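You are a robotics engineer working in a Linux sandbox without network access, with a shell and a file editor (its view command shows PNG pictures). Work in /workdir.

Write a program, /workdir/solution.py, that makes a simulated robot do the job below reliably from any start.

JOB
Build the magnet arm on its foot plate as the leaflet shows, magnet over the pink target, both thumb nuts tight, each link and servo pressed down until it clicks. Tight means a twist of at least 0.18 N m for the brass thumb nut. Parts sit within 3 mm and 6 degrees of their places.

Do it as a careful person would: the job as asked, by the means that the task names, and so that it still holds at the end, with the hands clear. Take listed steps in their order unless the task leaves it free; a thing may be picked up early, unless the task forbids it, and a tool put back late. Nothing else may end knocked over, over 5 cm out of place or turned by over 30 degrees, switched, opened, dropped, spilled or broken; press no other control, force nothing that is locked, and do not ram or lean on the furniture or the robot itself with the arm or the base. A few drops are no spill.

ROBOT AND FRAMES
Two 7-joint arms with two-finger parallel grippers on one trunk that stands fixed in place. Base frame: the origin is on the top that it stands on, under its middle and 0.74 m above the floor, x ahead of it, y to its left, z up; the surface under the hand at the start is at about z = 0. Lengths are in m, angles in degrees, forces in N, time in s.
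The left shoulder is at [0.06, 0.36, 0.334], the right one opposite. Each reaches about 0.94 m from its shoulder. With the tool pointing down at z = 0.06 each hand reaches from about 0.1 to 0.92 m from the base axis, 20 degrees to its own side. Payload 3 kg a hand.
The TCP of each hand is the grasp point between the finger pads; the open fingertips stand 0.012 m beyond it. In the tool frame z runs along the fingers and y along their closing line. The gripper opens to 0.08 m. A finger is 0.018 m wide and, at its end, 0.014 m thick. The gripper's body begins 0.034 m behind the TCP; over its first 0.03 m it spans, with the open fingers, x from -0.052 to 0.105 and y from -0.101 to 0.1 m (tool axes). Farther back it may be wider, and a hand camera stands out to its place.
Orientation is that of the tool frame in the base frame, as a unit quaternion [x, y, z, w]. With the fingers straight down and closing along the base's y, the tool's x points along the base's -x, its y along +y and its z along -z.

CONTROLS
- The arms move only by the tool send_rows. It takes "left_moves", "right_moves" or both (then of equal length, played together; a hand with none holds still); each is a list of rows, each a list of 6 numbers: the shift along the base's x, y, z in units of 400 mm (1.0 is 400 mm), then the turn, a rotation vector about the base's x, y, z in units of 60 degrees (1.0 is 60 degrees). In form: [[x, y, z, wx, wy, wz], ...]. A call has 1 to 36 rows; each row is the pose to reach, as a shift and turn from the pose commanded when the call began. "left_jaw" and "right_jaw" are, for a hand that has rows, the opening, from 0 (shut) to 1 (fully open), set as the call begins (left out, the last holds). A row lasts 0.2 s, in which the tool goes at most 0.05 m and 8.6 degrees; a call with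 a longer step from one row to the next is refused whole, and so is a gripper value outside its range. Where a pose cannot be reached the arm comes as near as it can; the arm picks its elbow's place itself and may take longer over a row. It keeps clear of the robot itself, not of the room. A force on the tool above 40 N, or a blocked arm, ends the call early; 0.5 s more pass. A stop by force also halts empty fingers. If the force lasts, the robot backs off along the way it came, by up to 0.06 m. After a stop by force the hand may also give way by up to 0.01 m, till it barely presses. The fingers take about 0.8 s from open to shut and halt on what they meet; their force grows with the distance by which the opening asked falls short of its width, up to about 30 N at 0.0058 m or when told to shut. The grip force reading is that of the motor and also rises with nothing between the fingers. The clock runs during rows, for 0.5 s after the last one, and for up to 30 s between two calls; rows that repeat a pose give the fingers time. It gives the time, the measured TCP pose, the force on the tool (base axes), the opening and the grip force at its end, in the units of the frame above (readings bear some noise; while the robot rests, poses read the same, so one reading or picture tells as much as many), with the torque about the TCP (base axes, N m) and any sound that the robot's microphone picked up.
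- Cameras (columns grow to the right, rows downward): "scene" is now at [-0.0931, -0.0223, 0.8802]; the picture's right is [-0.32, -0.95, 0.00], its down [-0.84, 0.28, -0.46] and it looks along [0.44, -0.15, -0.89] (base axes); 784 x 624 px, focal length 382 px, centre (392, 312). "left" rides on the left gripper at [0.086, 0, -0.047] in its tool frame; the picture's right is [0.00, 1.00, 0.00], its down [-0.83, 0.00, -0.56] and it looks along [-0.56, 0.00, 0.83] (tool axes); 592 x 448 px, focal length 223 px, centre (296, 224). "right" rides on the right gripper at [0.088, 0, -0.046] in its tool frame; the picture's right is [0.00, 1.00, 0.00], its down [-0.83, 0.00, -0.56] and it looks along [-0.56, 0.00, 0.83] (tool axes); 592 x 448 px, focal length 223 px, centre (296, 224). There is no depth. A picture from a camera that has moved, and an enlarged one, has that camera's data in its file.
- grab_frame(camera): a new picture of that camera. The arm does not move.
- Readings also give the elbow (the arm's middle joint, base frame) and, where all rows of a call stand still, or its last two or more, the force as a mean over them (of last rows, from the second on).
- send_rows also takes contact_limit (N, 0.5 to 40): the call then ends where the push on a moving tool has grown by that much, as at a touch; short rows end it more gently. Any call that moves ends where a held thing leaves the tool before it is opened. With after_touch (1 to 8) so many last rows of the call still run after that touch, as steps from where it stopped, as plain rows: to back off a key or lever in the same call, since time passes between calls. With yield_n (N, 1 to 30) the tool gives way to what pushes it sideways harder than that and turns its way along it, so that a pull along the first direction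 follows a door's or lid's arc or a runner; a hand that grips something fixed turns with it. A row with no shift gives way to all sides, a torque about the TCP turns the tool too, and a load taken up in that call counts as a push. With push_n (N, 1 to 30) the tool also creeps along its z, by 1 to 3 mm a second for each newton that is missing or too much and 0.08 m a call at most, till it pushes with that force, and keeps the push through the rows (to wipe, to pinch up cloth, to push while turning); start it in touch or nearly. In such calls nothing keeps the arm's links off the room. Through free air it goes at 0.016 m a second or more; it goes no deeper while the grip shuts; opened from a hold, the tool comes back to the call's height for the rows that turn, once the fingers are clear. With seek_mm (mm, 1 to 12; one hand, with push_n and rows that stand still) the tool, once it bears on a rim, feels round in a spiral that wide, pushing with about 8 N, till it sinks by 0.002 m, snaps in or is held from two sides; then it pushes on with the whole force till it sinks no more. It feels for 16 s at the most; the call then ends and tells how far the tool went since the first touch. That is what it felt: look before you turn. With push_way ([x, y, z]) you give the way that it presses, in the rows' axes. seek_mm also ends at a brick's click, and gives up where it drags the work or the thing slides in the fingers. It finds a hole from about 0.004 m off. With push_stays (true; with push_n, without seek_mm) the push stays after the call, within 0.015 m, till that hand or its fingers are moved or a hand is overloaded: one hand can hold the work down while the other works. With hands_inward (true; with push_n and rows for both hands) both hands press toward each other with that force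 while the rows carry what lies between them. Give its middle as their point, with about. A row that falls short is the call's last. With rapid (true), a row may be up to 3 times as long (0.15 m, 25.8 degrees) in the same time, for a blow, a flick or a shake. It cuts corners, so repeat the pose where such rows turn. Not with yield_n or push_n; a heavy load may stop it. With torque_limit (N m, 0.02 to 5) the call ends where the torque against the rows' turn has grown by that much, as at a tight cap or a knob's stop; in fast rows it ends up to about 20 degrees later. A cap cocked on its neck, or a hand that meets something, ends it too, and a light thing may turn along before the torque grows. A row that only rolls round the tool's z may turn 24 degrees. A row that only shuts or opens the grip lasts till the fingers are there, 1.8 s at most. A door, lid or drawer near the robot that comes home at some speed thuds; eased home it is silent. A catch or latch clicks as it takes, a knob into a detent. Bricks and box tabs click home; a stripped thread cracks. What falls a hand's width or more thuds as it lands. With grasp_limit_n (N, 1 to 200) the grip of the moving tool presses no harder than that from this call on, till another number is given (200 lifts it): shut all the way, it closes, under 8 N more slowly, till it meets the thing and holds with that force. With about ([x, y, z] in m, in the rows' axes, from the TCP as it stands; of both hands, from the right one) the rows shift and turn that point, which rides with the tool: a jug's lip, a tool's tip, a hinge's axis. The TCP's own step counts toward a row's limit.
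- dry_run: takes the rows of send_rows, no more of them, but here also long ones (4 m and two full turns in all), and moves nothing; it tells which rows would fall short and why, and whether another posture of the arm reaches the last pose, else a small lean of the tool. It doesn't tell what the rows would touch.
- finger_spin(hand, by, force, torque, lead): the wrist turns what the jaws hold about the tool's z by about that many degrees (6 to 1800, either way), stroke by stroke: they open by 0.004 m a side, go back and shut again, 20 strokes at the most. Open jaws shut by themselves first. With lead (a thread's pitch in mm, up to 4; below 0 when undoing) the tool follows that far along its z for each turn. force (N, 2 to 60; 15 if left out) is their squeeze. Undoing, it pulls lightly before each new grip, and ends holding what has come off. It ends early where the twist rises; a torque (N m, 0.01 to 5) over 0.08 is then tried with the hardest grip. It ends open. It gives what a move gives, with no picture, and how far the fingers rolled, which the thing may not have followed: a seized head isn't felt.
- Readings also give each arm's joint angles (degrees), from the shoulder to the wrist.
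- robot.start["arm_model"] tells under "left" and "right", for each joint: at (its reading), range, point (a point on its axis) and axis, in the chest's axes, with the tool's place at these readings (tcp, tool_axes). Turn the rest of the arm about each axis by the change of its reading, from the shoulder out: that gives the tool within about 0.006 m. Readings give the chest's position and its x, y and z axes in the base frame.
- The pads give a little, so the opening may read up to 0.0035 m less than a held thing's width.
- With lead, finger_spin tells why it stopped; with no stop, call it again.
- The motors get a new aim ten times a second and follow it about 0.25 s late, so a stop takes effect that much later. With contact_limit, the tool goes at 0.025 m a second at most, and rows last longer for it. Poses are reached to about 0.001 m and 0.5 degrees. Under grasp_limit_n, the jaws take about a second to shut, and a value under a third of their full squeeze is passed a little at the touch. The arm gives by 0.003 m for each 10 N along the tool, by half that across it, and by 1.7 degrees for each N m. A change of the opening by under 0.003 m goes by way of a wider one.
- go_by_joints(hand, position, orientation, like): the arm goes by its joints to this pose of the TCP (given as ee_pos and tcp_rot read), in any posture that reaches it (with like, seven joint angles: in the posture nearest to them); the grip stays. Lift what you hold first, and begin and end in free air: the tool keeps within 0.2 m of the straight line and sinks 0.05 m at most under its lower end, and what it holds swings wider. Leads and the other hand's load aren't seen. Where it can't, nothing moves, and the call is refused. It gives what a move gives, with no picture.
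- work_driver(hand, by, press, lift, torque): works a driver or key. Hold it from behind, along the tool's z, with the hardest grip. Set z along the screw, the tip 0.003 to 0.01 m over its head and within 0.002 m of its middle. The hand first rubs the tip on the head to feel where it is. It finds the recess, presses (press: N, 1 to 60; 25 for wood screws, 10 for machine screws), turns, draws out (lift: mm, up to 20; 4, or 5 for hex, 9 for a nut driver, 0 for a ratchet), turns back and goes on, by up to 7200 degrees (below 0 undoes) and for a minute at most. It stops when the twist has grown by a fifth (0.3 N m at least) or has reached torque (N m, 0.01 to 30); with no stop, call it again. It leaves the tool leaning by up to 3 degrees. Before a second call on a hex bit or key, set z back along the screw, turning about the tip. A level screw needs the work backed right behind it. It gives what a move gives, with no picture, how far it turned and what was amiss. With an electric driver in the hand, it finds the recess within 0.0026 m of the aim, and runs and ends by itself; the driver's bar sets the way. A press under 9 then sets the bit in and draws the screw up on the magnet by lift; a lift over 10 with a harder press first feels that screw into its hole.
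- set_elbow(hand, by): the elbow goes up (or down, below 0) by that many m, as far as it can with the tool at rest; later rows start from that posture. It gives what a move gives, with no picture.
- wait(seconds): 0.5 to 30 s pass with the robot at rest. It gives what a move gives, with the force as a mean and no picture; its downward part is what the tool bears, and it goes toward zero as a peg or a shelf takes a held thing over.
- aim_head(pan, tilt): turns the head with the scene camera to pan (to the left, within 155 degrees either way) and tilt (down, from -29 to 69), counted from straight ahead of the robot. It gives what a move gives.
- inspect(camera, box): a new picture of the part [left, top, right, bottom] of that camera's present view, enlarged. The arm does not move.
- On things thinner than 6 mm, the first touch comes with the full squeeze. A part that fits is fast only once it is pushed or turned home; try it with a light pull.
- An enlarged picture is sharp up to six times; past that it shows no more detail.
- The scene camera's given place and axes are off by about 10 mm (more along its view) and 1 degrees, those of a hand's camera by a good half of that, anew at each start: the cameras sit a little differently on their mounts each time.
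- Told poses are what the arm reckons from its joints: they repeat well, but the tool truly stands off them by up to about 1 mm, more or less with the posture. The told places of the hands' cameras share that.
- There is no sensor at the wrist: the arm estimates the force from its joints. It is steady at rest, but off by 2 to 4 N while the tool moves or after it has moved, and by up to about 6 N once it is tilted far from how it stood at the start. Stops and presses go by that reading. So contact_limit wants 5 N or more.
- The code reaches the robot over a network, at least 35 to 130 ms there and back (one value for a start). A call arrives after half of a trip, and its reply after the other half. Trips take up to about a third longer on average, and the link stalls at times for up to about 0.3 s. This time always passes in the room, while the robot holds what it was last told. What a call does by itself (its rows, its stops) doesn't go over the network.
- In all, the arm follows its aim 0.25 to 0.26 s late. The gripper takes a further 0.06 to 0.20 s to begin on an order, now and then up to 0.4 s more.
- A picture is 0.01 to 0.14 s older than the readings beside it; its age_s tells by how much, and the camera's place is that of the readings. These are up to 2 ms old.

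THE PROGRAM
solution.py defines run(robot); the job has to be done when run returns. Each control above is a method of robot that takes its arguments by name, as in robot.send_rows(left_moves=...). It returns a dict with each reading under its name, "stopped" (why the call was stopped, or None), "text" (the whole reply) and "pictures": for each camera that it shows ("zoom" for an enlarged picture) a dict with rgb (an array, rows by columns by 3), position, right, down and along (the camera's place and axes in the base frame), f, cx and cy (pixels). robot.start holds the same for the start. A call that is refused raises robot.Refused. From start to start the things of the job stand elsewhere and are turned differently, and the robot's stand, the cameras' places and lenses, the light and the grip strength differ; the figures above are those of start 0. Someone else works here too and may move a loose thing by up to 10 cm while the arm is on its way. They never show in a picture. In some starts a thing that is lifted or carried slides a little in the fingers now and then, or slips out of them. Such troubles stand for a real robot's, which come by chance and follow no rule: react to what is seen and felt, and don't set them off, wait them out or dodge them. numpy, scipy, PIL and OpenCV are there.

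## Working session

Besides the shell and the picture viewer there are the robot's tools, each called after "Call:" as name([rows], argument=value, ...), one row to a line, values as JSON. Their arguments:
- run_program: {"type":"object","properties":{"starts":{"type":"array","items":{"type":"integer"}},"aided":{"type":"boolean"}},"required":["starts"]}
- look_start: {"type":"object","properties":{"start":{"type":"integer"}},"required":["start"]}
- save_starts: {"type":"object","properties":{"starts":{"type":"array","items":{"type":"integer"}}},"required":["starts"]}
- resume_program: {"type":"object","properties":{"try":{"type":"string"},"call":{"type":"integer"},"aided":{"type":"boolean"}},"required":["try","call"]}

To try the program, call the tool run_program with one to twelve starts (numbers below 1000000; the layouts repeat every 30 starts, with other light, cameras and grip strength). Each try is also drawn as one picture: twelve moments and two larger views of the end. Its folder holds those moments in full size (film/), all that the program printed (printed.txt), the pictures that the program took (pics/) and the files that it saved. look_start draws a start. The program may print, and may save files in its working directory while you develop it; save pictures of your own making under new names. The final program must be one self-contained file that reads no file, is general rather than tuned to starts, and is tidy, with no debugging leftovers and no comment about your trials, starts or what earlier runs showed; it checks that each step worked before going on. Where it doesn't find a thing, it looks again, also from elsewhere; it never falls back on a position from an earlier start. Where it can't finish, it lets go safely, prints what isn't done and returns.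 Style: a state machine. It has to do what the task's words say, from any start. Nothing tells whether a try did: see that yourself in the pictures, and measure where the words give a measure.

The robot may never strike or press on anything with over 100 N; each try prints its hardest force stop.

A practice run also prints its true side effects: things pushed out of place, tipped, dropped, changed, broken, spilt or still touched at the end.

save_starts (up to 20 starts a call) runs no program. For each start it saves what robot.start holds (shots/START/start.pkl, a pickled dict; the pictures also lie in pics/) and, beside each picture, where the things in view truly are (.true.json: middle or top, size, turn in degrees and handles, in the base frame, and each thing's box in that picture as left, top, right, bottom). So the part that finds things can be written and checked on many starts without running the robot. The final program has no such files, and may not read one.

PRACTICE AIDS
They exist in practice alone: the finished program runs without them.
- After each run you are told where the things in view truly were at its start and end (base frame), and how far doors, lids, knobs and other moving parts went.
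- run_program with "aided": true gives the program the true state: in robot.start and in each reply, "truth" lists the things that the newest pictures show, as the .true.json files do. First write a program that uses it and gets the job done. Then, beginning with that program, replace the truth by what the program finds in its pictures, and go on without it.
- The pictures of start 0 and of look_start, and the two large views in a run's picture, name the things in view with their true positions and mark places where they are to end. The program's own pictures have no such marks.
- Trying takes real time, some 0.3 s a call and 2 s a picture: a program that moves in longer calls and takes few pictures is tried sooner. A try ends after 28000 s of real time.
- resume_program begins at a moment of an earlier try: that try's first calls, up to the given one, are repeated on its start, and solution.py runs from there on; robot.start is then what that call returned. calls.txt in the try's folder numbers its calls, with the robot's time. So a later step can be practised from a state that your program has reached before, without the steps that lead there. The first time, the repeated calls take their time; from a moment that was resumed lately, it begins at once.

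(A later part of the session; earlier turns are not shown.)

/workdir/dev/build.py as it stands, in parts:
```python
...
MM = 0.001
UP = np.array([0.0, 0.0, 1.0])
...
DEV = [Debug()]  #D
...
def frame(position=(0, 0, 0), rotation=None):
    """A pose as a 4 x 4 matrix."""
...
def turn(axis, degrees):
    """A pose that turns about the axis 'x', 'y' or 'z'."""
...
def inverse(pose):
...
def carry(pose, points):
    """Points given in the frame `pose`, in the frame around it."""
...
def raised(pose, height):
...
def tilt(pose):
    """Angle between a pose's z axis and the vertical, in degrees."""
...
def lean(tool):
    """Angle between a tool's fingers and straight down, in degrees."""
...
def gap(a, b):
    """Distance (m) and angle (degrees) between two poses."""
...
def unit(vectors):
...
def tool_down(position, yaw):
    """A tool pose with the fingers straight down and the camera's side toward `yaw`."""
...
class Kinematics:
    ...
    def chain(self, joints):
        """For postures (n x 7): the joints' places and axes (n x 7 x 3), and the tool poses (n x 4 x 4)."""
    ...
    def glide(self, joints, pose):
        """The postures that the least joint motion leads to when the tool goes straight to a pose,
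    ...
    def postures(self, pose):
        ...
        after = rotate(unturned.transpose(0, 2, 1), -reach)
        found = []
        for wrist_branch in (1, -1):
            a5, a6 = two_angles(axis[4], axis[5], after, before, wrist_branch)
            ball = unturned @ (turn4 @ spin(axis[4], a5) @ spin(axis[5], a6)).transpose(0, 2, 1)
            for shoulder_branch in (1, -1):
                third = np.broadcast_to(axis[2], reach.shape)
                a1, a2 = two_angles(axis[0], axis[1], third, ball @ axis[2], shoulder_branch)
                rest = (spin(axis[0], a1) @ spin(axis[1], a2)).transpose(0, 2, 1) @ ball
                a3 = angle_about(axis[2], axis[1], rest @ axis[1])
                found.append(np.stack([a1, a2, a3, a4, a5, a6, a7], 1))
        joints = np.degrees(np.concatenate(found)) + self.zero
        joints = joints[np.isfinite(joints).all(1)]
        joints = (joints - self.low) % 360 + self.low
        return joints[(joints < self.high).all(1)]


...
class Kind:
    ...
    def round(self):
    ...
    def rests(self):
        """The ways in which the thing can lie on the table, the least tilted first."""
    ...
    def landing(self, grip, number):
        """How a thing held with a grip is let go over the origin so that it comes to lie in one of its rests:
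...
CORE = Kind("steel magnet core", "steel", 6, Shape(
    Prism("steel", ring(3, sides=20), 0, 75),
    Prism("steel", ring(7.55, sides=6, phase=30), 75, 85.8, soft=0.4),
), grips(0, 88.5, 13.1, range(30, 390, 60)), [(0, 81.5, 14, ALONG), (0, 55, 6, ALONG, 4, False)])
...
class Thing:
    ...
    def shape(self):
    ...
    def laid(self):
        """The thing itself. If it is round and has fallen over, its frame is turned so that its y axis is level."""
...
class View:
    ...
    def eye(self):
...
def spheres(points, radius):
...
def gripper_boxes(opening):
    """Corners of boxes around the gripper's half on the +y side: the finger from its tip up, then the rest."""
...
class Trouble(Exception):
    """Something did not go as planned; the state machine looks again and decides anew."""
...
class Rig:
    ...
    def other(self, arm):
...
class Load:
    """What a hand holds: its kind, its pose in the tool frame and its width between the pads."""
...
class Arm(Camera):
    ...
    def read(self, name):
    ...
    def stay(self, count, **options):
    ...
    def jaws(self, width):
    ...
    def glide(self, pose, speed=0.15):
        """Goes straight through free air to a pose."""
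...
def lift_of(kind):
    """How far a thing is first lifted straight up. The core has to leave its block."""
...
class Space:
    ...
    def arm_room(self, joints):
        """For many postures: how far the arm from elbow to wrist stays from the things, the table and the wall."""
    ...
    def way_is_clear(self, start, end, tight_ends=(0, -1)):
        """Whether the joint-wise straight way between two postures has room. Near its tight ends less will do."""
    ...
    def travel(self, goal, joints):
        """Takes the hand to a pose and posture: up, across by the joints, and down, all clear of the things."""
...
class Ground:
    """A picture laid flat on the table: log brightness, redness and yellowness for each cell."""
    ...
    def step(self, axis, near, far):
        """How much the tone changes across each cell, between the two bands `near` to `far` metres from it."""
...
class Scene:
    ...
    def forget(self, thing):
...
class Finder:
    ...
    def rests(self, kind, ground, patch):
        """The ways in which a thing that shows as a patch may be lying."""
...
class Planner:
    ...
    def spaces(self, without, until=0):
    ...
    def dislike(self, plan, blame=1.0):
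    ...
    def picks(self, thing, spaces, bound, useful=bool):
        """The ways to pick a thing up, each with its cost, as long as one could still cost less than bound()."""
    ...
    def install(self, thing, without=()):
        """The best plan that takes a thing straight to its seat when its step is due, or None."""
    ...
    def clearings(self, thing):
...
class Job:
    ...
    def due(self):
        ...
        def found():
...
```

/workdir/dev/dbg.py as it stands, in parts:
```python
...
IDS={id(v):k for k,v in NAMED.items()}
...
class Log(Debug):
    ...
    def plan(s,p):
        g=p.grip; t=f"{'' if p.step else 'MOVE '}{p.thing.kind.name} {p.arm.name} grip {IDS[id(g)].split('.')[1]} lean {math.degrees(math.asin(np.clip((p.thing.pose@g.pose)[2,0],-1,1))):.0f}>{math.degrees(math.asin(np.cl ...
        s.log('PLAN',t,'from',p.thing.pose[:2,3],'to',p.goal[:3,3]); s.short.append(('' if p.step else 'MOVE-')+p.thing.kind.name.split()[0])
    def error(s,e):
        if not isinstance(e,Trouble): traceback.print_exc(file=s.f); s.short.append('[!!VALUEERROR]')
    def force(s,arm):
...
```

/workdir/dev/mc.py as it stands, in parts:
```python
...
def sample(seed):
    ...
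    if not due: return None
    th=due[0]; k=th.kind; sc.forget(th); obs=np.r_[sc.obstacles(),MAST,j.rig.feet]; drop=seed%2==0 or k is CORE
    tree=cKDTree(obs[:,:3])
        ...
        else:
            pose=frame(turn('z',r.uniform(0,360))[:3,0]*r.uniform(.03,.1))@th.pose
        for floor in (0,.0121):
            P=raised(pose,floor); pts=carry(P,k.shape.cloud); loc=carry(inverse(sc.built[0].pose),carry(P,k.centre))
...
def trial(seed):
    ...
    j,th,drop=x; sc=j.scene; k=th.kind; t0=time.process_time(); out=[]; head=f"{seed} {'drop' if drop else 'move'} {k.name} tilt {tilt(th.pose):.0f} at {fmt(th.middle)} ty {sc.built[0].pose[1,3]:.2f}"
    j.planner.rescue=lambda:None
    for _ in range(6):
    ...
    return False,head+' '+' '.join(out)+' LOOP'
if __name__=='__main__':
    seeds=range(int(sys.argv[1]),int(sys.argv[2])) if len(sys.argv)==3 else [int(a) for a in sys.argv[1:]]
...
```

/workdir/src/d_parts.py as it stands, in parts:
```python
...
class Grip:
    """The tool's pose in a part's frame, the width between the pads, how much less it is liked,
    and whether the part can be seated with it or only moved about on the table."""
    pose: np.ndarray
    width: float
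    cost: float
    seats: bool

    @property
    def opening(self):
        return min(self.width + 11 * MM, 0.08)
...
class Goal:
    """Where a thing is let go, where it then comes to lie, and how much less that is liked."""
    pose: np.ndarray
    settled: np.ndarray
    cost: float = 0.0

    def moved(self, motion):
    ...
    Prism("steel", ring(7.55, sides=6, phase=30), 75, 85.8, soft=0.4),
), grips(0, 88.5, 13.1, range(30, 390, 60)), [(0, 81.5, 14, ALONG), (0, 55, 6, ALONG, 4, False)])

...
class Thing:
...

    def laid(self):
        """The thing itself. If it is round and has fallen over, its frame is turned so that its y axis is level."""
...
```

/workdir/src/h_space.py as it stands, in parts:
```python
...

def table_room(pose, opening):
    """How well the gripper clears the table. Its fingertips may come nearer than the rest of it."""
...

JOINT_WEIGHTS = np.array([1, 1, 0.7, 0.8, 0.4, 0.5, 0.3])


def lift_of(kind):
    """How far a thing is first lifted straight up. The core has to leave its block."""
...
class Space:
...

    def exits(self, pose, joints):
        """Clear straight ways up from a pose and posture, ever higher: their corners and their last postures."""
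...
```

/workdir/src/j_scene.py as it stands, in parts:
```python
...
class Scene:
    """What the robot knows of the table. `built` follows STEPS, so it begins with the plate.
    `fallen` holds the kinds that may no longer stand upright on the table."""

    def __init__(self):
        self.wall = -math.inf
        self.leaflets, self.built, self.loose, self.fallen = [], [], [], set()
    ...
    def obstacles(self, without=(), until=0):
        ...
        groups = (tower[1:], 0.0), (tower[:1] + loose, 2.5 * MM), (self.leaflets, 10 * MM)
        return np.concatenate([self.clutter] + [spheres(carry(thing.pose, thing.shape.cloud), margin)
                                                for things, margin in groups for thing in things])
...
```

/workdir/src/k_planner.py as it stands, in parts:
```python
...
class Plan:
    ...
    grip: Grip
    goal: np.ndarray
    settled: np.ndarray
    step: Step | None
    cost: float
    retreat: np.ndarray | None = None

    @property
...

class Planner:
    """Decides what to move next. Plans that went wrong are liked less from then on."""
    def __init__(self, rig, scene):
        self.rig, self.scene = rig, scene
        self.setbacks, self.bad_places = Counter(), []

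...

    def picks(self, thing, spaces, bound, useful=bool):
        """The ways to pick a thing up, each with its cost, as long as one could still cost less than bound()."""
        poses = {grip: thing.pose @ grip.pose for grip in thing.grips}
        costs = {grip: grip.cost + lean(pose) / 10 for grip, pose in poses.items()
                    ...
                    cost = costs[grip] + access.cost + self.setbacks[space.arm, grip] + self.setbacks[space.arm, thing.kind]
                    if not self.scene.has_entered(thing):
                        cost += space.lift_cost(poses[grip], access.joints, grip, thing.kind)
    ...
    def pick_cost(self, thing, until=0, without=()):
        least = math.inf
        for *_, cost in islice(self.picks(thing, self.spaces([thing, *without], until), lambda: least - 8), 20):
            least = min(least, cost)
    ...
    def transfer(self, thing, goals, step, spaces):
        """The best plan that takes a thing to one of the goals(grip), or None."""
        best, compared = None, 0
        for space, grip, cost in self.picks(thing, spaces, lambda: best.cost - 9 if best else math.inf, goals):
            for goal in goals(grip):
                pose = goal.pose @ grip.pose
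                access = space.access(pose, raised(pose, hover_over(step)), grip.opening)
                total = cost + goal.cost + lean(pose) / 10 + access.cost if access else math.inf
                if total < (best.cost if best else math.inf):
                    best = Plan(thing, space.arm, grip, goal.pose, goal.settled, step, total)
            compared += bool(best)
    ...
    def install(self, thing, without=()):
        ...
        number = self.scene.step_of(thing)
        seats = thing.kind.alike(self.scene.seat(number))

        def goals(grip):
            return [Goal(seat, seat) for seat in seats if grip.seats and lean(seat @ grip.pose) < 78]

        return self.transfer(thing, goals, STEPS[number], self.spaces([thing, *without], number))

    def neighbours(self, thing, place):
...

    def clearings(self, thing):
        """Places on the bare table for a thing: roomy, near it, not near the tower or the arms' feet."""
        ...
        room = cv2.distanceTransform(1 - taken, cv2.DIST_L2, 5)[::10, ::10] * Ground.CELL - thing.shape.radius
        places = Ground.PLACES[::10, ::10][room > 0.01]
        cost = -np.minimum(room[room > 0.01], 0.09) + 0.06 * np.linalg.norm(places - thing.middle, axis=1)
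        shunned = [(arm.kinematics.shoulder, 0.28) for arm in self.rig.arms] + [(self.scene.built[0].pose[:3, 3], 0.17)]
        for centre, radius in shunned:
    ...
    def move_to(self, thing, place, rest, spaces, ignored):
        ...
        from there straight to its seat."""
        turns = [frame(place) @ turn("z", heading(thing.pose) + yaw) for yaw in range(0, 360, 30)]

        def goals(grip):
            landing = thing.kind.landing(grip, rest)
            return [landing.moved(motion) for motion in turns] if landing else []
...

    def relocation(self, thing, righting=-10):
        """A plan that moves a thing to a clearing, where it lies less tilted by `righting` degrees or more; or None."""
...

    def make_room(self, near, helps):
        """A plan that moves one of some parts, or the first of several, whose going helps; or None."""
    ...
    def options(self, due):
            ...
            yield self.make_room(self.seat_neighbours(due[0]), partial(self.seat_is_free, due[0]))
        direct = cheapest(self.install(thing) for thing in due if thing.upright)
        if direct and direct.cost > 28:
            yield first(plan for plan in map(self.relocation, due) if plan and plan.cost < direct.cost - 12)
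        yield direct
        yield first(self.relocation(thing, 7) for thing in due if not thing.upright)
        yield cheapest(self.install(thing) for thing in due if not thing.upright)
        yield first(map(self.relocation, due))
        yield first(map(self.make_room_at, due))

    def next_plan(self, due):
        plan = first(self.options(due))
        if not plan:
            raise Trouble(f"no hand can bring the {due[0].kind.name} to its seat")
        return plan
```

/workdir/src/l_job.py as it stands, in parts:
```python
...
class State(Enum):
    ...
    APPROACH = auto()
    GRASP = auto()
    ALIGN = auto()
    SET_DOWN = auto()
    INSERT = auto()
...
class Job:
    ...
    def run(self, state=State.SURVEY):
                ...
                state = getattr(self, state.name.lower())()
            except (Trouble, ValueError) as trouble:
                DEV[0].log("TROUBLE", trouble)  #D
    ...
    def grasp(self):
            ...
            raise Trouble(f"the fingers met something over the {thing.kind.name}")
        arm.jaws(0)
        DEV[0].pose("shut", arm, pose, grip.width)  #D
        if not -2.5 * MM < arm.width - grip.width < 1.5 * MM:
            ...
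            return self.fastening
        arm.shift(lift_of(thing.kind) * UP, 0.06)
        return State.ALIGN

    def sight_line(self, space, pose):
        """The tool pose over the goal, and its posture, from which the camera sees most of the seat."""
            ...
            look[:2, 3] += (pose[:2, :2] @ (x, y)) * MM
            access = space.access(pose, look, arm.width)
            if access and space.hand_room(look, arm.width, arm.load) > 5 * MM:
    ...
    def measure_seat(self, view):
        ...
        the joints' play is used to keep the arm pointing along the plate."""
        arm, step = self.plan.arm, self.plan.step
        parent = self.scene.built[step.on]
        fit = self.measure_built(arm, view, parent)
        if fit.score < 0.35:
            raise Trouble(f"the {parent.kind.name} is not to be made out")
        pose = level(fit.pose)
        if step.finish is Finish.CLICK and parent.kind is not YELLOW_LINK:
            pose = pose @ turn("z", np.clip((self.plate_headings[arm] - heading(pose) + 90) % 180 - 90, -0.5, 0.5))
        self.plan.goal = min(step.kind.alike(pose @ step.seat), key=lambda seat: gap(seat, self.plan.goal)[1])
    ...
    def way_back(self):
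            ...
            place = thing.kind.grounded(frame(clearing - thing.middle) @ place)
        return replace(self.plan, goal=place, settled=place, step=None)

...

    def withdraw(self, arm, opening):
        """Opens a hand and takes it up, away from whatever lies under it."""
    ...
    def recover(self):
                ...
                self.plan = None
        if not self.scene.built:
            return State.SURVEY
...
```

```bash
cd /workdir/dev; export OMP_NUM_THREADS=1 OPENBLAS_NUM_THREADS=1; cat > m1.py <<'EOF'
from mc import *
from dbg import IDS
for seed in map(int,sys.argv[1:]):
    j,th,drop=sample(seed); sc=j.scene; P=j.planner; k=th.kind
    print('==',seed,k.name,fmt(th.middle),'axis',fmt(th.pose[:3,2]),'rests',[round(tilt(r)) for r in k.rests],'pinches',len(th.grips))
    sp=P.spaces([th])
    for s,g,c in islice(P.picks(th,sp,lambda:math.inf),12):
        print('  pick',s.arm.name,IDS[id(g)],f'{c:.0f} lean {lean(th.pose@g.pose):.0f} own {lean(g.pose):.0f} seats {g.seats} z {g.pose[2,3]*1000:.0f}',[bool(k.landing(g,n)) for n in range(len(k.rests))])
    cl=P.clearings(th); print('  clearings',fmt([c[:2] for c in cl[:4]]))
    for c in cl[:3]:
        print('   install from there',[ (lambda p:round(p.cost) if p else None)(P.install(Thing(k,frame(c)@turn('z',y)@frame(-carry(k.rests[0],k.shape.middle)*(1,1,0))@k.rests[0]).laid(),[th])) for y in range(0,360,45)])
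EOF
python -B m1.py 15 52 93
```

```text
== 15 steel magnet core [0.278,-0.205,0.005] axis [-0.195,-0.98,0.047] rests [87, 180] pinches 240
  pick right CORE.p25 41 lean 3 own 90 seats True z 82 [True, False]
  pick right CORE.p113 40 lean 3 own 90 seats True z 82 [True, False]
  pick left CORE.p117 18 lean 12 own 75 seats True z 84 [True, False]
  pick right CORE.p117 41 lean 12 own 75 seats True z 84 [True, False]
  pick left CORE.p21 18 lean 12 own 75 seats True z 84 [True, False]
  pick right CORE.p21 41 lean 12 own 75 seats True z 84 [True, False]
  pick right CORE.p26 43 lean 3 own 90 seats True z 78 [True, False]
  pick right CORE.p27 42 lean 3 own 90 seats True z 86 [True, False]
  pick right CORE.p114 42 lean 3 own 90 seats True z 86 [True, False]
  pick right CORE.p115 43 lean 3 own 90 seats True z 78 [True, False]
  pick left CORE.p119 16 lean 12 own 75 seats True z 80 [True, False]
  pick right CORE.p119 37 lean 12 own 75 seats True z 80 [True, False]
  clearings [[0.48,-0.45],[0.18,-0.09],[0.32,0.25],[0.18,0.09]]
   install from there [None, None, None, None, None, None, None, None]
   install from there [None, None, None, None, None, None, None, None]
   install from there [None, None, None, None, None, None, None, None]
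== 52 steel magnet core [0.371,-0.217,0.005] axis [-0.801,0.597,0.047] rests [87, 180] pinches 240
  pick right CORE.p25 10 lean 3 own 90 seats True z 82 [True, False]
  pick right CORE.p113 10 lean 3 own 90 seats True z 82 [True, False]
  pick right CORE.p26 10 lean 3 own 90 seats True z 78 [True, False]
  pick right CORE.p27 15 lean 3 own 90 seats True z 86 [True, False]
  pick right CORE.p114 15 lean 3 own 90 seats True z 86 [True, False]
  pick right CORE.p115 10 lean 3 own 90 seats True z 78 [True, False]
  pick right CORE.p31 18 lean 18 own 105 seats True z 83 [True, False]
  pick right CORE.p110 18 lean 18 own 105 seats True z 83 [True, False]
  pick right CORE.p145 14 lean 3 own 90 seats False z 55 [True, False]
  pick right CORE.p229 14 lean 3 own 90 seats False z 55 [True, False]
  pick right CORE.p35 18 lean 33 own 120 seats True z 81 [True, False]
  pick right CORE.p146 16 lean 3 own 90 seats False z 51 [True, False]
  clearings [[0.18,-0.09],[0.38,0.25],[0.32,0.25],[0.42,0.29]]
   install from there [None, None, None, None, None, None, None, None]
   install from there [None, None, None, None, None, None, None, None]
   install from there [None, None, None, None, None, None, None, None]
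== 93 steel magnet core [0.392,-0.152,0.005] axis [0.983,-0.175,0.047] rests [87, 180] pinches 240
  pick right CORE.p113 4 lean 3 own 90 seats True z 82 [True, False]
  pick right CORE.p117 11 lean 12 own 75 seats True z 84 [True, False]
  pick right CORE.p114 5 lean 3 own 90 seats True z 86 [True, False]
  pick right CORE.p115 6 lean 3 own 90 seats True z 78 [True, False]
  pick right CORE.p119 8 lean 12 own 75 seats True z 80 [True, False]
  pick right CORE.p31 22 lean 18 own 105 seats True z 83 [True, False]
  pick right CORE.p110 22 lean 18 own 105 seats True z 83 [True, False]
  pick right CORE.p123 24 lean 27 own 60 seats True z 82 [True, False]
  pick right CORE.p145 12 lean 3 own 90 seats False z 55 [True, False]
  pick right CORE.p229 12 lean 3 own 90 seats False z 55 [True, False]
  pick right CORE.p146 15 lean 3 own 90 seats False z 51 [True, False]
  pick right CORE.p147 12 lean 3 own 90 seats False z 59 [True, False]
  clearings [[0.46,-0.41],[0.18,-0.09],[0.4,0.29],[0.34,0.29]]
   install from there [None, None, None, None, None, None, None, None]
   install from there [None, None, None, None, None, None, None, None]
   install from there [None, None, None, None, None, None, None, None]
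```

```bash
cd /workdir/dev; export OMP_NUM_THREADS=1 OPENBLAS_NUM_THREADS=1; cat > /tmp/e.py <<'EOF'
from ed import *
sub('d_parts.py','''    and whether the part can be seated with it or only moved about on the table."""
    pose: np.ndarray
    width: float
    cost: float
    seats: bool
''','''    and whether the part can be seated with it or only moved about on the table.
    A loose grip does not lie flat on the part's faces and only serves to tug it along."""
    pose: np.ndarray
    width: float
    cost: float
    seats: bool
    loose: bool = False
''')
sub('d_parts.py','''    """Where a thing is let go, where it then comes to lie, and how much less that is liked."""
    pose: np.ndarray
    settled: np.ndarray
    cost: float = 0.0
''','''    """Where a thing is brought, where it then comes to lie, and how much less that is liked.
    A part that slides home by its own weight may be let go `short` of its seat."""
    pose: np.ndarray
    settled: np.ndarray
    cost: float = 0.0
    short: float = 0.0
''')
sub('d_parts.py',"[(0, 81.5, 14, ALONG), (0, 55, 6, ALONG, 4, False)])","[(0, 81.5, 14, ALONG), (0, 58, 6, ALONG, 4)])")
sub('d_parts.py','''    def laid(self):''','''    def loose_grips(self, random):
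        """Grips from random sides that have some piece of the thing between the pads, the less wedged the better."""
        skin, own = carry(self.pose, self.shape.skin), spheres(carry(self.pose, self.shape.cloud), 0)
        for spot, (yaw, swing, roll) in zip(random.choice(skin, 1500), random.uniform((0, -55, -30), (360, 55, 30), (1500, 3))):
            pose, width = tool_down(spot, yaw) @ turn("y", swing) @ turn("x", roll) @ inverse(PAD), 0.0
            for _ in range(3):
                pose = raised(pose, max(0, MM - finger_heights(pose, width + 11 * MM)[0]))
                x, y, z = carry(inverse(pose), skin).T / MM
                held, near = y[(np.abs(x) < 7) & (z < 9.5) & (z > -10)], y[(np.abs(x) < 11) & (z < 13)]
                if not len(held):
                    break
                pose, width = pose @ frame((0, (near.min() + near.max()) / 2 * MM, 0)), np.ptp(near) * MM
            else:
                wedge = np.ptp(near) - np.ptp(held)
                if wedge < 7 and 4 * MM < width < 0.072 and gripper_room(pose, width + 4 * MM, own) > 0:
                    yield Grip(inverse(self.pose) @ pose, width, wedge + abs(roll) / 10, False, True)

    def laid(self):''')
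between('h_space.py','def table_room','JOINT_WEIGHTS =','''def finger_heights(pose, opening):
    """The heights of the gripper's pieces over the table, the fingertips' first."""
    boxes = gripper_boxes(opening) * [[[1, 0, 1], [1, 1, 1]]]
    boxes[:, 0, 1] = -boxes[:, 1, 1]
    return pose[2, 3] + (boxes * pose[2, :3]).min(1).sum(1)


def table_room(pose, opening):
    """How well the gripper clears the table. Its fingertips may come nearer than the rest of it."""
    heights = finger_heights(pose, opening)
    return min(4 * heights[0] - 2 * MM, heights[1:].min() - MM)


''')
sub('h_space.py','''    def exits(self''','''    def can_tug(self, pose, grip, kind, shift):
        """Whether a loosely gripped thing can be drawn along by a shift without getting any nearer to others."""
        load, start = Load(kind, inverse(grip.pose), grip.width), raised(pose, TUG_LIFT)
        least = min(0.0, self.hand_room(start, grip.opening, load)) - 0.5 * MM
        shares = np.linspace(0, 1, 2 + int(np.linalg.norm(shift) / 0.01))[1:]
        if any(self.hand_room(frame(share * shift) @ start, grip.opening, load) < least for share in shares):
            return False
        joints, arrived = self.kinematics.glide(self.approach(pose, grip.opening).joints, frame(shift) @ start)
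        return arrived[0] and self.awkwardness(joints)[0] < 40

    def exits(self''')
sub('h_space.py','''0.5, 0.3])

''','''0.5, 0.3])
TUG_LIFT = 4 * MM

''')
sub('j_scene.py','''    `fallen` holds the kinds that may no longer stand upright on the table."""''','''    `fallen` holds the kinds that may no longer stand upright on the table.
    `caution` scales the margins that are kept around things."""''')
sub('j_scene.py','self.wall = -math.inf','self.wall, self.caution = -math.inf, 1.0')
sub('j_scene.py','thing.shape.cloud), margin)','thing.shape.cloud), self.caution * margin)')
sub('k_planner.py','''    goal: np.ndarray
    settled: np.ndarray
    step: Step | None
    cost: float
''','''    goal: np.ndarray
    settled: np.ndarray
    step: Step | None
    cost: float
    short: float = 0.0
''')
sub('k_planner.py','self.setbacks, self.bad_places = Counter(), []','self.setbacks, self.bad_places, self.random = Counter(), [], np.random.default_rng(0)')
sub('k_planner.py','''    def picks(self, thing, spaces, bound, useful=bool):
        """The ways to pick a thing up, each with its cost, as long as one could still cost less than bound()."""
        poses = {grip: thing.pose @ grip.pose for grip in thing.grips}''','''    def picks(self, thing, grips, spaces, bound, useful=bool):
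        """The ways to take a thing, each with its cost, as long as one could still cost less than bound()."""
        poses = {grip: thing.pose @ grip.pose for grip in grips}''')
sub('k_planner.py','if not self.scene.has_entered(thing):','if not (grip.loose or self.scene.has_entered(thing)):')
sub('k_planner.py','''        least = math.inf
        for *_, cost in islice(self.picks(thing, self.spaces([thing, *without], until), lambda: least - 8), 20):''','''        least, spaces = math.inf, self.spaces([thing, *without], until)
        for *_, cost in islice(self.picks(thing, thing.grips, spaces, lambda: least - 8), 20):''')
sub('k_planner.py','''self.picks(thing, spaces, lambda: best.cost - 9 if best else math.inf, goals):
            for goal in goals(grip):
                pose = goal.pose @ grip.pose
                access = space.access(pose, raised(pose, hover_over(step)), grip.opening)
                total = cost + goal.cost + lean(pose) / 10 + access.cost if access else math.inf
                if total < (best.cost if best else math.inf):
                    best = Plan(thing, space.arm, grip, goal.pose, goal.settled, step, total)''','''self.picks(thing, thing.grips, spaces, lambda: bound() - 9, goals):
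            for goal in goals(grip):
                pose = goal.pose @ grip.pose
                total = cost + goal.cost + lean(pose) / 10
                access = total < bound() and space.access(raised(pose, goal.short), raised(pose, hover_over(step)), grip.opening)
                if access and total + access.cost < bound():
                    best = Plan(thing, space.arm, grip, goal.pose, goal.settled, step, total + access.cost, goal.short)''')
sub('k_planner.py','''        best, compared = None, 0
''','''        best, compared = None, 0

        def bound():
            return best.cost if best else math.inf

''')
sub('k_planner.py','''        seats = thing.kind.alike(self.scene.seat(number))

        def goals(grip):
            return [Goal(seat, seat) for seat in seats if grip.seats and lean(seat @ grip.pose) < 78]
''','''        seats = thing.kind.alike(self.scene.seat(number))
        shorts = [short for short in (0, 8, 16, 32) if not short or (not thing.upright and short < STEPS[number].depth - 30)]

        def goals(grip):
            return [Goal(seat, seat, short / 4, short * MM) for short, seat in product(shorts, seats)
                    if grip.seats and lean(seat @ grip.pose) < 78]
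''')
sub('k_planner.py','def clearings(self, thing):','def clearings(self, thing, within=math.inf):')
sub('k_planner.py','''        places = Ground.PLACES[::10, ::10][room > 0.01]
        cost = -np.minimum(room[room > 0.01], 0.09) + 0.06 * np.linalg.norm(places - thing.middle, axis=1)
''','''        distance = np.linalg.norm(Ground.PLACES[::10, ::10] - thing.middle, axis=2)
        wanted = (room > 0.01) & (distance < within)
        places, cost = Ground.PLACES[::10, ::10][wanted], (0.06 * distance - np.minimum(room, 0.09))[wanted]
''')
sub('k_planner.py','''    def make_room(self''','''    def tug(self, thing):
        """A plan that drags a thing out of a tight spot to a clearing nearby, or None."""
        shifts = [(place - thing.middle) * (1, 1, 0) for within in (0.12, 0.25) for place in self.clearings(thing, within)]
        best, grips = None, thing.loose_grips(self.random)
        picks = self.picks(thing, grips, self.spaces([thing]), lambda: best.cost - 6 if best else math.inf)
        for space, grip, cost in islice(picks, 60):
            if not best or cost < best.cost:
                pose = thing.pose @ grip.pose
                shift = next((shift for shift in shifts if space.can_tug(pose, grip, thing.kind, shift)), None)
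                if shift is not None:
                    goal = thing.kind.grounded(frame(shift) @ thing.pose)
                    best = Plan(thing, space.arm, grip, goal, goal, None, cost)
        return best

    def make_room(self''')
between('k_planner.py','        direct = cheapest','    def next_plan','''        direct = cheapest(self.install(thing) for thing in due if thing.upright)
        if direct and direct.cost > 28:
            yield first(plan for plan in map(self.relocation, due) if plan and plan.cost < direct.cost - 12)
        picking = min(map(self.pick_cost, due)) if not direct or direct.cost > 35 else 0
        if 30 < picking < math.inf:
            yield first(plan for plan in map(self.tug, due) if plan and plan.cost < picking - 12)
        yield direct
        yield first(self.relocation(thing, 7) for thing in due if not thing.upright)
        yield cheapest(self.install(thing) for thing in due if not thing.upright)
        yield first(map(self.relocation, due))
        yield first(map(self.make_room_at, due))
        yield first(map(self.tug, due))

''')
between('k_planner.py','    def next_plan',None,'''    def next_plan(self, due):
        """The best plan, with smaller margins around things only if there is no other."""
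        for self.scene.caution in (1.0, 0.3, 0.0):
            plan = first(self.options(due))
            if plan:
                return plan
        raise Trouble(f"no hand can bring the {due[0].kind.name} to its seat")
''')
EOF
python -B - < /tmp/e.py; sh mk.sh
sed -i "s/out.append(f\"{'' if p.step else 'MOVE'}{p.thing.kind.name\[:4\]}:{p.cost:.0f}\")/out.append(f\"{'' if p.step else 'TUG' if p.grip.loose else 'MOVE'}{p.thing.kind.name[:4]}:{p.cost:.0f}\"+(f'!{sc.caution}' if sc.caution<1 else '')+(f'^{p.short*1000:.0f}' if p.short else ''))/" mc.py; grep -c TUG mc.py
time timeout 560 python -B mc.py 7 8 12 4 15 29 31 35 32 39 45 55 52 62 71 72 84 66 90 86 99 93 102 106 116
```

```text
1
7 drop steel magnet core tilt 87 at [0.344,-0.171,0.005] ty 0.03 TUGstee:20 stee:27^8 8s
8 drop yellow link tilt 0 at [0.342,0.033,0.03] ty 0.03 TUGyell:11 yell:10 10s
12 drop elbow servo tilt 0 at [0.388,0.048,0.033] ty 0.03 TUGelbo:15 elbo:11 17s
15 drop steel magnet core tilt 87 at [0.278,-0.205,0.005] ty 0.03 stee:32^8 2s
29 drop steel magnet core tilt 87 at [0.297,-0.402,0.005] ty -0.17 TUGstee:21 stee:41^16 8s
4 drop yellow link tilt 0 at [0.367,-0.039,0.03] ty 0.03 TUGyell:8 yell:6 33s
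35 move brass thumb nut tilt 0 at [0.504,0.181,0.008] ty 0.03 TUGbras:12!0.0 bras:6 19s
31 move elbow servo tilt 0 at [0.447,-0.237,0.021] ty -0.17 TUGelbo:11!0.3 TUGelbo:4 elbo:9 46s
39 drop steel magnet core tilt 87 at [0.296,-0.202,0.005] ty 0.03 MOVEstee:19 stee:18^16 9s
45 drop steel magnet core tilt 87 at [0.297,-0.375,0.005] ty -0.07 TUGstee:40 stee:40^16 6s
55 drop steel magnet core tilt 87 at [0.336,-0.07,0.017] ty 0.03 stee:39!0.0^8 40s
52 drop steel magnet core tilt 87 at [0.371,-0.217,0.005] ty 0.03 MOVEstee:11 stee:20^16 7s
32 drop red magnet coil tilt 83 at [0.333,0.035,0.024] ty 0.03 TUGred :17!0.0 MOVEred :7 MOVEred :16 red :9 83s
62 drop shoulder servo tilt 0 at [0.337,0.059,0.038] ty 0.03 TUGshou:17 shou:4 10s
72 drop steel magnet core tilt 87 at [0.429,-0.438,0.005] ty 0.03 TUGstee:11 stee:50^32 1s
71 drop steel magnet core tilt 87 at [0.337,-0.412,0.005] ty -0.17 TUGstee:19 stee:53^32 9s
66 drop steel magnet core tilt 87 at [0.329,-0.215,0.005] ty 0.03 stee:30^8 2s
84 drop yellow link tilt 126 at [0.222,0.029,0.015] ty 0.03 TUGyell:8 TUGyell:2 TUGyell:7 TUGyell:3 TUGyell:4 TUGyell:3 LOOP
86 drop steel magnet core tilt 87 at [0.386,-0.218,0.005] ty 0.03 stee:21^16 1s
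90 drop yellow link tilt 90 at [0.365,-0.032,0.083] ty 0.03 TUGyell:8 MOVEyell:17 yell:10 9s
93 drop steel magnet core tilt 87 at [0.392,-0.152,0.005] ty 0.08 stee:21^16 1s
102 drop shoulder servo tilt 0 at [0.355,0.054,0.038] ty 0.03 TUGshou:7 shou:2 4s
99 drop steel magnet core tilt 87 at [0.293,-0.121,0.005] ty 0.03 TUGstee:15 stee:24^16 6s
106 drop elbow servo tilt 0 at [0.307,-0.294,0.021] ty 0.03 TUGelbo:13 elbo:7 6s
116 drop brass thumb nut tilt 0 at [0.361,0.02,0.02] ty 0.03  NOPLAN pick inf 52s
drop 21 of 23
move 2 of 2
real	4m5.809s
user	6m51.236s
sys	0m0.675s
```

```bash
cd /workdir/dev; export OMP_NUM_THREADS=1 OPENBLAS_NUM_THREADS=1; cat > /tmp/e.py <<'EOF'
from ed import *
between('k_planner.py','        direct = cheapest','    def next_plan','''        standing, lying = [thing for thing in due if thing.upright], [thing for thing in due if not thing.upright]
        plan = (cheapest(map(self.install, standing)) or first(self.relocation(thing, 7) for thing in lying)
                or cheapest(map(self.install, lying)) or first(map(self.relocation, due)))
        if plan and plan.cost > 28:
            ways = [self.relocation] * bool(plan.step) + [self.tug] * (self.pick_cost(plan.thing) > 28)
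            yield first(easier for easier in (way(plan.thing) for way in ways) if easier and easier.cost < plan.cost - 12)
        yield plan
        yield first(map(self.make_room_at, due))
        yield first(map(self.tug, due))

''')
between('k_planner.py','        for _ in range(3):\n            plan = self.transfer','    def relocation','''        found = []
        for _ in range(4):
            plan = self.transfer(thing, goals, None, spaces)
            if not plan or rest > 0:
                return plan or cheapest(found)
            onward = self.install(Thing(thing.kind, plan.settled).laid(), ignored)
            if onward:
                found.append(replace(plan, cost=plan.cost + max(0, onward.cost - 15)))
                if onward.cost < 22:
                    break
            used = plan.settled @ inverse(thing.kind.landing(plan.grip, rest).settled)
            turns = [motion for motion in turns if min(gap(motion @ twin, used)[1] for twin in twins) > 45]
        return cheapest(found)

''')
sub('k_planner.py','''for yaw in range(0, 360, 30)]

        def goals''','''for yaw in range(0, 360, 30)]
        twins = [np.eye(4)] + [turn("z", 180)] * (thing.kind.folds == 2)

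        def goals''')
EOF
python -B - < /tmp/e.py; sh mk.sh; sed -i 's/P.picks(th,sp,/P.picks(th,th.grips,sp,/' m1.py; python -B m1.py 84 | cut -c1-200;  timeout 400 python -B mc.py 29 45 71 72 7 15
```

```text
== 84 yellow link [0.222,0.029,0.015] axis [-0.166,0.793,-0.587] rests [0, 90, 90, 90, 90, 126, 126, 174] pinches 587
  clearings [[0.34,0.27],[0.38,0.31],[0.34,0.35],[0.44,0.33]]
   install from there [10, 10, 10, 10, 10, 10, 6, 6]
   install from there [10, 10, 8, 10, 5, 6, 10, 11]
   install from there [10, 9, 11, 8, 7, 9, 10, 10]multiprocessing.pool.RemoteTraceback: 
"""
Traceback (most recent call last):
  File "/workdir/dev/mc.py", line 42, in trial
    try: p=j.planner.next_plan([t for t in sc.loose if t.kind is k])
           ~~~~~~~~~~~~~~~~~~~^^^^^^^^^^^^^^^^^^^^^^^^^^^^^^^^^^^^^^
  File "/workdir/dev/build.py", line 2073, in next_plan
    plan = first(self.options(due))
  File "/workdir/dev/build.py", line 1870, in first
    return next(filter(None, plans), None)
  File "/workdir/dev/build.py", line 2064, in options
    ways = [self.relocation] * bool(plan.step) + [self.tug] * (self.pick_cost(plan.thing) > 28)
                                                 ~~~~~~~~~~~^~~~~~~~~~~~~~~~~~~~~~~~~~~~~~~~~~~
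TypeError: can't multiply sequence by non-int of type 'numpy.bool'
"""

The above exception was the direct cause of the following exception:

Traceback (most recent call last):
  File "/workdir/dev/mc.py", line 52, in <module>
    for r in p.imap_unordered(trial,seeds):
             ~~~~~~~~~~~~~~~~^^^^^^^^^^^^^
TypeError: can't multiply sequence by non-int of type 'numpy.bool'
```

```bash
cd /workdir/dev; export OMP_NUM_THREADS=1 OPENBLAS_NUM_THREADS=1; cat > /tmp/e.py <<'EOF'
from ed import *
between('k_planner.py','        if plan and plan.cost > 28','        yield plan\n','''        for ease in (self.relocation, self.tug) if plan and plan.cost > 28 else ():
            easier = (plan.step if ease == self.relocation else self.pick_cost(plan.thing) > 28) and ease(plan.thing)
            yield easier if easier and easier.cost < plan.cost - 12 else None
''')
between('k_planner.py','        for ease in','        yield plan\n','''        if plan and plan.cost > 28 and plan.step:
            yield easier(self.relocation(plan.thing), plan)
        if plan and plan.cost > 28 and self.pick_cost(plan.thing) > 28:
            yield easier(self.tug(plan.thing), plan)
''')
sub('k_planner.py','class Planner:','''def easier(plan, than):
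    return plan if plan and plan.cost < than.cost - 12 else None


class Planner:''')
EOF
python -B - < /tmp/e.py; sh mk.sh;  timeout 400 python -B mc.py 29 45 71 72 7 15
cat > m2.py <<'EOF'
from rep import *
j=load('025_start41','367_ALIGN',False); j.scene.caution=1.0; R=j.rig.robot
p=j.plan; p.short=0; arm=p.arm
tr=[np.array(R.rec[n][3][arm.name+'_joint angles']) for n in range(367,330,-1) if R.rec[n][3] and 'clock' in R.rec[n][3]]
arm.trail=[]
for t in tr[::-1]:
    if not arm.trail or np.abs(t-arm.trail[0]).max()>3: arm.trail=[t]+arm.trail[:15]
sp=j.scene.space(arm); print(arm.name,fmt(arm.joints),fmt(arm.pose[:3,3]),'lean',lean(arm.pose))
prev=arm.joints
for t in arm.trail:
    P=arm.kinematics.pose(t); J=np.linspace(prev,t,7)
    print(fmt(t),fmt(P[:3,3]),'clear',sp.way_is_clear(prev,t),'arm',fmt(sp.arm_room(J)*1000),'hand',fmt(np.array([sp.hand_room(q,arm.width,arm.load) for q in arm.kinematics.chain(J)[2]])*1000)); prev=t
EOF
python -B m2.py; sh lg.sh 025_start41 325 380 200 | tail -40
```

```text
29 drop steel magnet core tilt 87 at [0.297,-0.402,0.005] ty -0.17 TUGstee:21 MOVEstee:22 stee:19^16 19s
45 drop steel magnet core tilt 87 at [0.297,-0.375,0.005] ty -0.07 TUGstee:40 TUGstee:18 TUGstee:17 stee:25^16 28s
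71 drop steel magnet core tilt 87 at [0.337,-0.412,0.005] ty -0.17 TUGstee:19 MOVEstee:32 stee:21^16 14s
72 drop steel magnet core tilt 87 at [0.429,-0.438,0.005] ty 0.03 TUGstee:11 MOVEstee:25 stee:22^16 5s
7 drop steel magnet core tilt 87 at [0.344,-0.171,0.005] ty 0.03 TUGstee:20 stee:27^8 5s
15 drop steel magnet core tilt 87 at [0.278,-0.205,0.005] ty 0.03 stee:32^8 13s
drop 6 of 6
move 0 of 0
left [-21.1,-14.9,148.3,160.6,145.4,-11.4,-45.6] [0.026,0.14,0.068] lean 14.523634160975888
[-21.1,-14.9,148.3,160.6,145.4,-11.4,-45.6] [0.026,0.14,0.068] clear True arm [-2.,-2.,-2.,-2.,-2.,-2.,-2.] hand [4.6,4.6,4.6,4.6,4.6,4.6,4.6]
[-21.4,-21.5,149.7,159.1,147.,-6.3,-45.1] [0.025,0.139,0.043] clear True arm [-2.,-1.2,-0.8,-0.3,0.3,1.2,1.6] hand [4.6,4.,3.9,4.1,4.6,4.4,1.]
[-21.6,-13.3,149.6,160.4,147.1,-13.1,-46.5] [0.019,0.144,0.073] clear True arm [1.6,1.7,1.4,1.4,1.5,1.1,0.9] hand [1.,5.5,5.8,5.9,6.6,7.9,9.7]
[-16.7,-11.9,146.6,161.2,145.5,-14.3,-43.5] [0.016,0.144,0.081] clear True arm [0.9,2.7,4.6,6.4,8.3,10.1,11.9] hand [9.7,10.4,10.9,11.4,11.9,12.5,13.1]
[-15.5,1.,146.9,162.3,144.3,-26.3,-43.1] [0.005,0.15,0.13] clear True arm [11.9,13.,14.5,15.5,16.7,17.5,18.5] hand [13.1,16.3,16.6,16.5,16.3,15.9,15.3]
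[14.3,14.7,139.2,164.9,127.5,-15.9,-44.7] [-0.143,0.173,0.141] clear True arm [18.5,39.1,60.3,60.8,56.7,52.6,48.6] hand [15.3,18.2,21.2,25.,29.6,34.9,40.7]
[17.9,-9.8,117.6,131.,93.6,20.7,-33.7] [-0.351,-0.066,0.267] clear True arm [48.6,69.9,92.1,106.6,107.4,97.7,90.2] hand [40.7,100.,100.,57.6,33.2,35.,55.4]
[17.1,-31.3,101.7,98.5,53.3,55.8,-17.] [-0.427,-0.136,0.422] clear True arm [90.2,85.1,82.4,82.5,81.5,79.,81.3] hand [55.4,100.,100.,100.,100.,100.,100.]
[19.5,-53.6,82.7,66.,13.2,91.5,0.7] [-0.413,-0.066,0.587] clear True arm [81.3,89.9,95.6,81.4,81.2,97.7,130.3] hand [100.,100.,100.,100.,100.,100.,100.]
[2.1,-47.2,73.7,44.9,-26.8,100.4,-0.6] [-0.2,-0.053,0.869] clear False arm [130.3,110.,93.3,72.1,34.,0.2,-26.8] hand [100.,100.,100.,12.2,-22.9,-37.9,-86.4]
[-16.1,-39.5,67.1,22.7,-69.1,109.7,-2.2] [-0.1,0.2,1.] clear False arm [-26.8,-44.,-48.3,-39.9,-22.1,-39.6,-52.9] hand [-86.4,-96.7,-73.7,-81.2,-62.3,-38.4,-15.5]
[-14.7,-38.3,72.8,23.3,-75.7,111.1,-1.5] [-0.1,0.2,1.] clear True arm [-52.9,-52.8,-52.7,-52.6,-52.4,-52.1,-51.8] hand [-15.5,-15.7,-15.8,-15.9,-16.,-16.1,-16.1]
[4.3,-40.9,65.7,43.9,-79.6,112.2,7.8] [-0.1,0.2,1.] clear True arm [-51.8,-50.,-48.3,-46.7,-45.1,-43.5,-42.] hand [-16.1,-17.6,-19.4,-21.5,-23.9,-26.6,-29.5]
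328 507s refused go_by_joints
329 507s refused go_by_joints
330 507s refused go_by_joints
331 507s refused go_by_joints
332 507s refused go_by_joints
333 507s refused go_by_joints
334 507s refused go_by_joints
334 507s TROUBLE there is no clear way for the left arm
337 536s == SEARCH 
337 536s PLAN shoulder servo left grip 17 lean 15>15 tilt 0>0>0 cost 54.3 from [0.025,0.139] to [0.354,-0.169,0.062]
339 542s refused go_by_joints
340 542s refused go_by_joints
341 542s refused go_by_joints
342 542s refused go_by_joints
343 542s refused go_by_joints
344 542s refused go_by_joints
345 542s refused go_by_joints
345 542s TROUBLE there is no clear way for the left arm
348 592s == SEARCH 
348 592s PLAN shoulder servo left grip 4 lean -15>-15 tilt 0>0>0 cost 56.5 from [0.025,0.139] to [0.354,-0.169,0.062]
350 600s refused go_by_joints
351 600s refused go_by_joints
352 600s refused go_by_joints
360 626s fit left shoulder servo 0.79 n465 x5.1 tilt 0.5 err [-0.6,-1.1,-0.] yaw 0.3
363 628s fit left shoulder servo 0.83 n465 x5.9 tilt 0.5 err [-0.315,-0.662,0.547] yaw 0.4
365 631s down off [0.215,-0.658,0.425] 0.1deg F [-0.8,-0.1,2.9] T [-0.19,-0.16,-0.02] w 47.8
366 632s shut off [0.115,-0.558,0.325] 0.1deg F [-0.4,0.1,2.9] T [-0.13,-0.06,-0.04] w 35.9 0.036
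367 633s TROUBLE there is no clear way for the left arm
367 633s TROUBLE there is no clear way for the left arm
367 633s TROUBLE there is no clear way for the left arm
```

```bash
cd /workdir/dev; export OMP_NUM_THREADS=1 OPENBLAS_NUM_THREADS=1; cat > /tmp/e.py <<'EOF'
from ed import *
sub('l_job.py','''    GRASP = auto()
''','''    GRASP = auto()
    TUG = auto()
''')
sub('l_job.py','''        arm.jaws(0)
        DEV[0].pose("shut"''','''        if grip.loose:
            return State.TUG
        arm.jaws(0)
        DEV[0].pose("shut"''')
sub('l_job.py','''    def sight_line(self''','''    def tug(self):
        """Draws a loosely held thing along the table, lets it go and looks for it again."""
        plan, arm = self.plan, self.plan.arm
        *way, sink = plan.goal[:3, 3] - plan.thing.pose[:3, 3]
        try:
            arm.stay(7, jaw=0, grasp_limit_n=8)
            DEV[0].pose("shut", arm, arm.pose, plan.grip.width)  #D
            for shift in TUG_LIFT * UP, (*way, 0), (sink - TUG_LIFT) * UP:
                if arm.shift(shift, 0.025, contact_limit=9):
                    break
            DEV[0].pose("tugged", arm, plan.goal @ plan.grip.pose)  #D
        finally:
            arm.stay(4, jaw=max(arm.width + 0.01, plan.grip.opening), grasp_limit_n=200)
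        self.leave(plan)
        return State.SEARCH

    def sight_line(self''')
sub('l_job.py','access = space.access(pose, look, arm.width)','access = space.access(raised(pose, self.plan.short), look, arm.width)')
sub('l_job.py','''        arm, step = self.plan.arm, self.plan.step
        if self.height() > MM and not self.clicked():''','''        arm, step = self.plan.arm, self.plan.step
        if self.plan.short:
            arm.shift((self.plan.short - self.height()) * UP, 0.02, contact_limit=6)
            DEV[0].seat("short", self)  #D
            if self.height() > (step.depth - 10) * MM:
                raise Trouble(f"the {step.kind.name} does not slide in")
            return State.RELEASE
        if self.height() > MM and not self.clicked():''')
sub('l_job.py','return replace(self.plan, goal=place, settled=place, step=None)','return replace(self.plan, goal=place, settled=place, step=None, short=0.0)')
between('l_job.py','    def withdraw','        if not self.scene.built:','''    def leave(self, plan, touched=True):
        """Drops a plan: opens its hand and takes it up, away from whatever lies under it."""
        arm, self.plan = plan.arm, None
        if touched:
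            self.scene.fallen.add(plan.thing.kind)
            self.focus = arm.pose[:3, 3] * (1, 1, 0)
        if arm.parked:
            return
        arm.jaws(max(arm.width, plan.grip.opening))
        if plan.retreat is not None and lean(arm.pose) > 20:
            arm.shift(0.04 * plan.retreat, 0.025, contact_limit=10)
        arm.shift(0.03 * UP, 0.025, contact_limit=10)
        for pose in self.scene.space(arm).exits(arm.pose, arm.joints)[:3][-1][0][1:]:
            arm.glide(pose, 0.1)

    def recover(self):
        """Backs out of whatever went wrong and goes on from where things stand."""
        plan = self.plan
        if plan and plan.arm.load:
            return self.back_out()
        if plan:
            self.planner.dislike(plan, 0.25 if isinstance(self.trouble, Mishap) else 1)
            self.leave(plan, self.troubled_state is not State.APPROACH)
''')
sub('l_job.py','''        arm.shift(lift_of(thing.kind) * UP, 0.06)
''','''        self.plan.retreat = None
        arm.shift(lift_of(thing.kind) * UP, 0.06)
''')
sub('l_job.py','except (Trouble, ValueError) as trouble:','except Exception as trouble:')
EOF
python -B - < /tmp/e.py; sh mk.sh
sed -i "s/IDS\[id(g)\].split('.')\[1\]/IDS.get(id(g),'x.LOOSE').split('.')[1]/; s/('' if p.step else 'MOVE-')+/('' if p.step else 'TUG-' if g.loose else 'MOVE-')+/; s/cost {p.cost:.1f}\"/cost {p.cost:.1f} short {p.short} caution {s.job.scene.caution}\"/; s/!!VALUEERROR/!!EXCEPTION/" dbg.py
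python - <<'EOF'
s=open('mc.py').read()
a=s.index("    j.planner.rescue=lambda:None"); b=s.index("if __name__")
s=s[:a]+'''    j.planner.rescue=lambda:None; R=j.rig.robot; fails=0
    for _ in range(8):
        p=None; R.det=0
        try:
            j.choose(); p=j.plan; a,t,g=p.arm,p.thing,p.grip
            out.append(f"{'' if p.step else 'TUG' if g.loose else 'MOVE'}{t.kind.name[:4]}:{a.name[0]}{p.cost:.0f}"+(f'!{sc.caution}' if sc.caution<1 else '')+(f'^{p.short*1000:.0f}' if p.short else ''))
            j.free_space(a); pose,acc=j.pick_access(sc.space(a,[t])); a.jaws(g.opening); sc.space(a).travel(acc.far,acc.joints); a.glide(pose); out[-1]+='.'
            a.jaws(g.width); sc.forget(t)
            if g.loose: a.glide(p.goal@g.pose); p.retreat=unit(acc.far[:3,3]-pose[:3,3]); j.leave(p)
            else:
                a.load=Load(t.kind,inverse(g.pose),g.width); a.shift(lift_of(t.kind)*UP); sp=sc.space(a); sp.travel(*j.sight_line(sp,j.tool_at_goal())); a.glide(raised(j.tool_at_goal(),p.short)); j.let_go(Thing(t.kind,p.goal))
            if R.det: out[-1]+=f'~{R.det}'
            if p.step:
                sc.built.append(Thing(t.kind,p.goal)); j.park_both()
                return not fails,head+' '+' '.join(out)+f' {time.process_time()-t0:.0f}s'
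            sc.loose.append(Thing(t.kind,p.settled).laid())
        except Trouble as e:
            out.append(f'[{e}]'); fails+=1
            if not p or p.arm.load or fails>2: break
            j.planner.dislike(p)
    return False,head+' '+' '.join(out)+f' FAIL {time.process_time()-t0:.0f}s'
'''+s[b:]
s=s.replace("        else:\n            pose=frame(turn","        elif seed==1041: pose=frame((.027,.139,0))@turn('z',r.uniform(0,360))\n        else:\n            pose=frame(turn")
s=s.replace("drop=seed%2==0 or k is CORE","drop=(seed%2==0 and seed<1000) or k is CORE")
open('mc.py','w').write(s)
EOF
cat > m3.py <<'EOF'
from rep import *
import glob
print(sorted(int(os.path.basename(f).split('_')[0]) for f in glob.glob('/workdir/runs/025_start41/ck/*CHOOSE*')))
j=load('025_start41',sys.argv[1]+'_CHOOSE',False); j.scene.caution=1.0; j.planner.random=np.random.default_rng(0)
for a in j.rig.arms: a.trail=[]
t=time.time(); j.choose(); p=j.plan; print(p.thing.kind.name,p.arm.name,p.grip.loose,p.cost,fmt(p.thing.middle),fmt(p.goal[:3,3]),time.time()-t)
pose=p.thing.pose@p.grip.pose; print(lean(pose),fmt(j.scene.space(p.arm,[p.thing]).approach(pose,p.grip.opening).joints))
EOF
sh lg.sh 025_start41 200 330 160 | grep -E "PLAN|TROUBLE" | head -8; python -B m3.py 337
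```

```text
261 388s PLAN grey turntable left grip 0 lean 0>0 tilt 0>0>0 cost 2.6 from [0.186,-0.143] to [0.354,-0.169,0.053]
288 421s PLAN shoulder servo right grip 14 lean 0>0 tilt 0>0>0 cost 14.7 from [0.079,0.124] to [0.354,-0.169,0.062]
301 442s TROUBLE the shoulder servo is not where it was
306 446s PLAN shoulder servo left grip 16 lean 15>15 tilt 1>0>0 cost 32.3 from [0.027,0.14] to [0.354,-0.169,0.062]
320 483s TROUBLE the left hand cannot get to the shoulder servo this way
322 486s PLAN shoulder servo left grip 4 lean -15>-15 tilt 0>0>0 cost 46.5 from [0.025,0.139] to [0.354,-0.169,0.062]
[63, 93, 176, 261, 288, 306, 322, 337, 348]
shoulder servo right True 9.757904882177842 [0.026,0.139,0.027] [0.12,0.07,0.] 9.480119705200195
35.2656392123653 [17.1,35.6,60.1,131.5,4.8,40.5,59.4]
```

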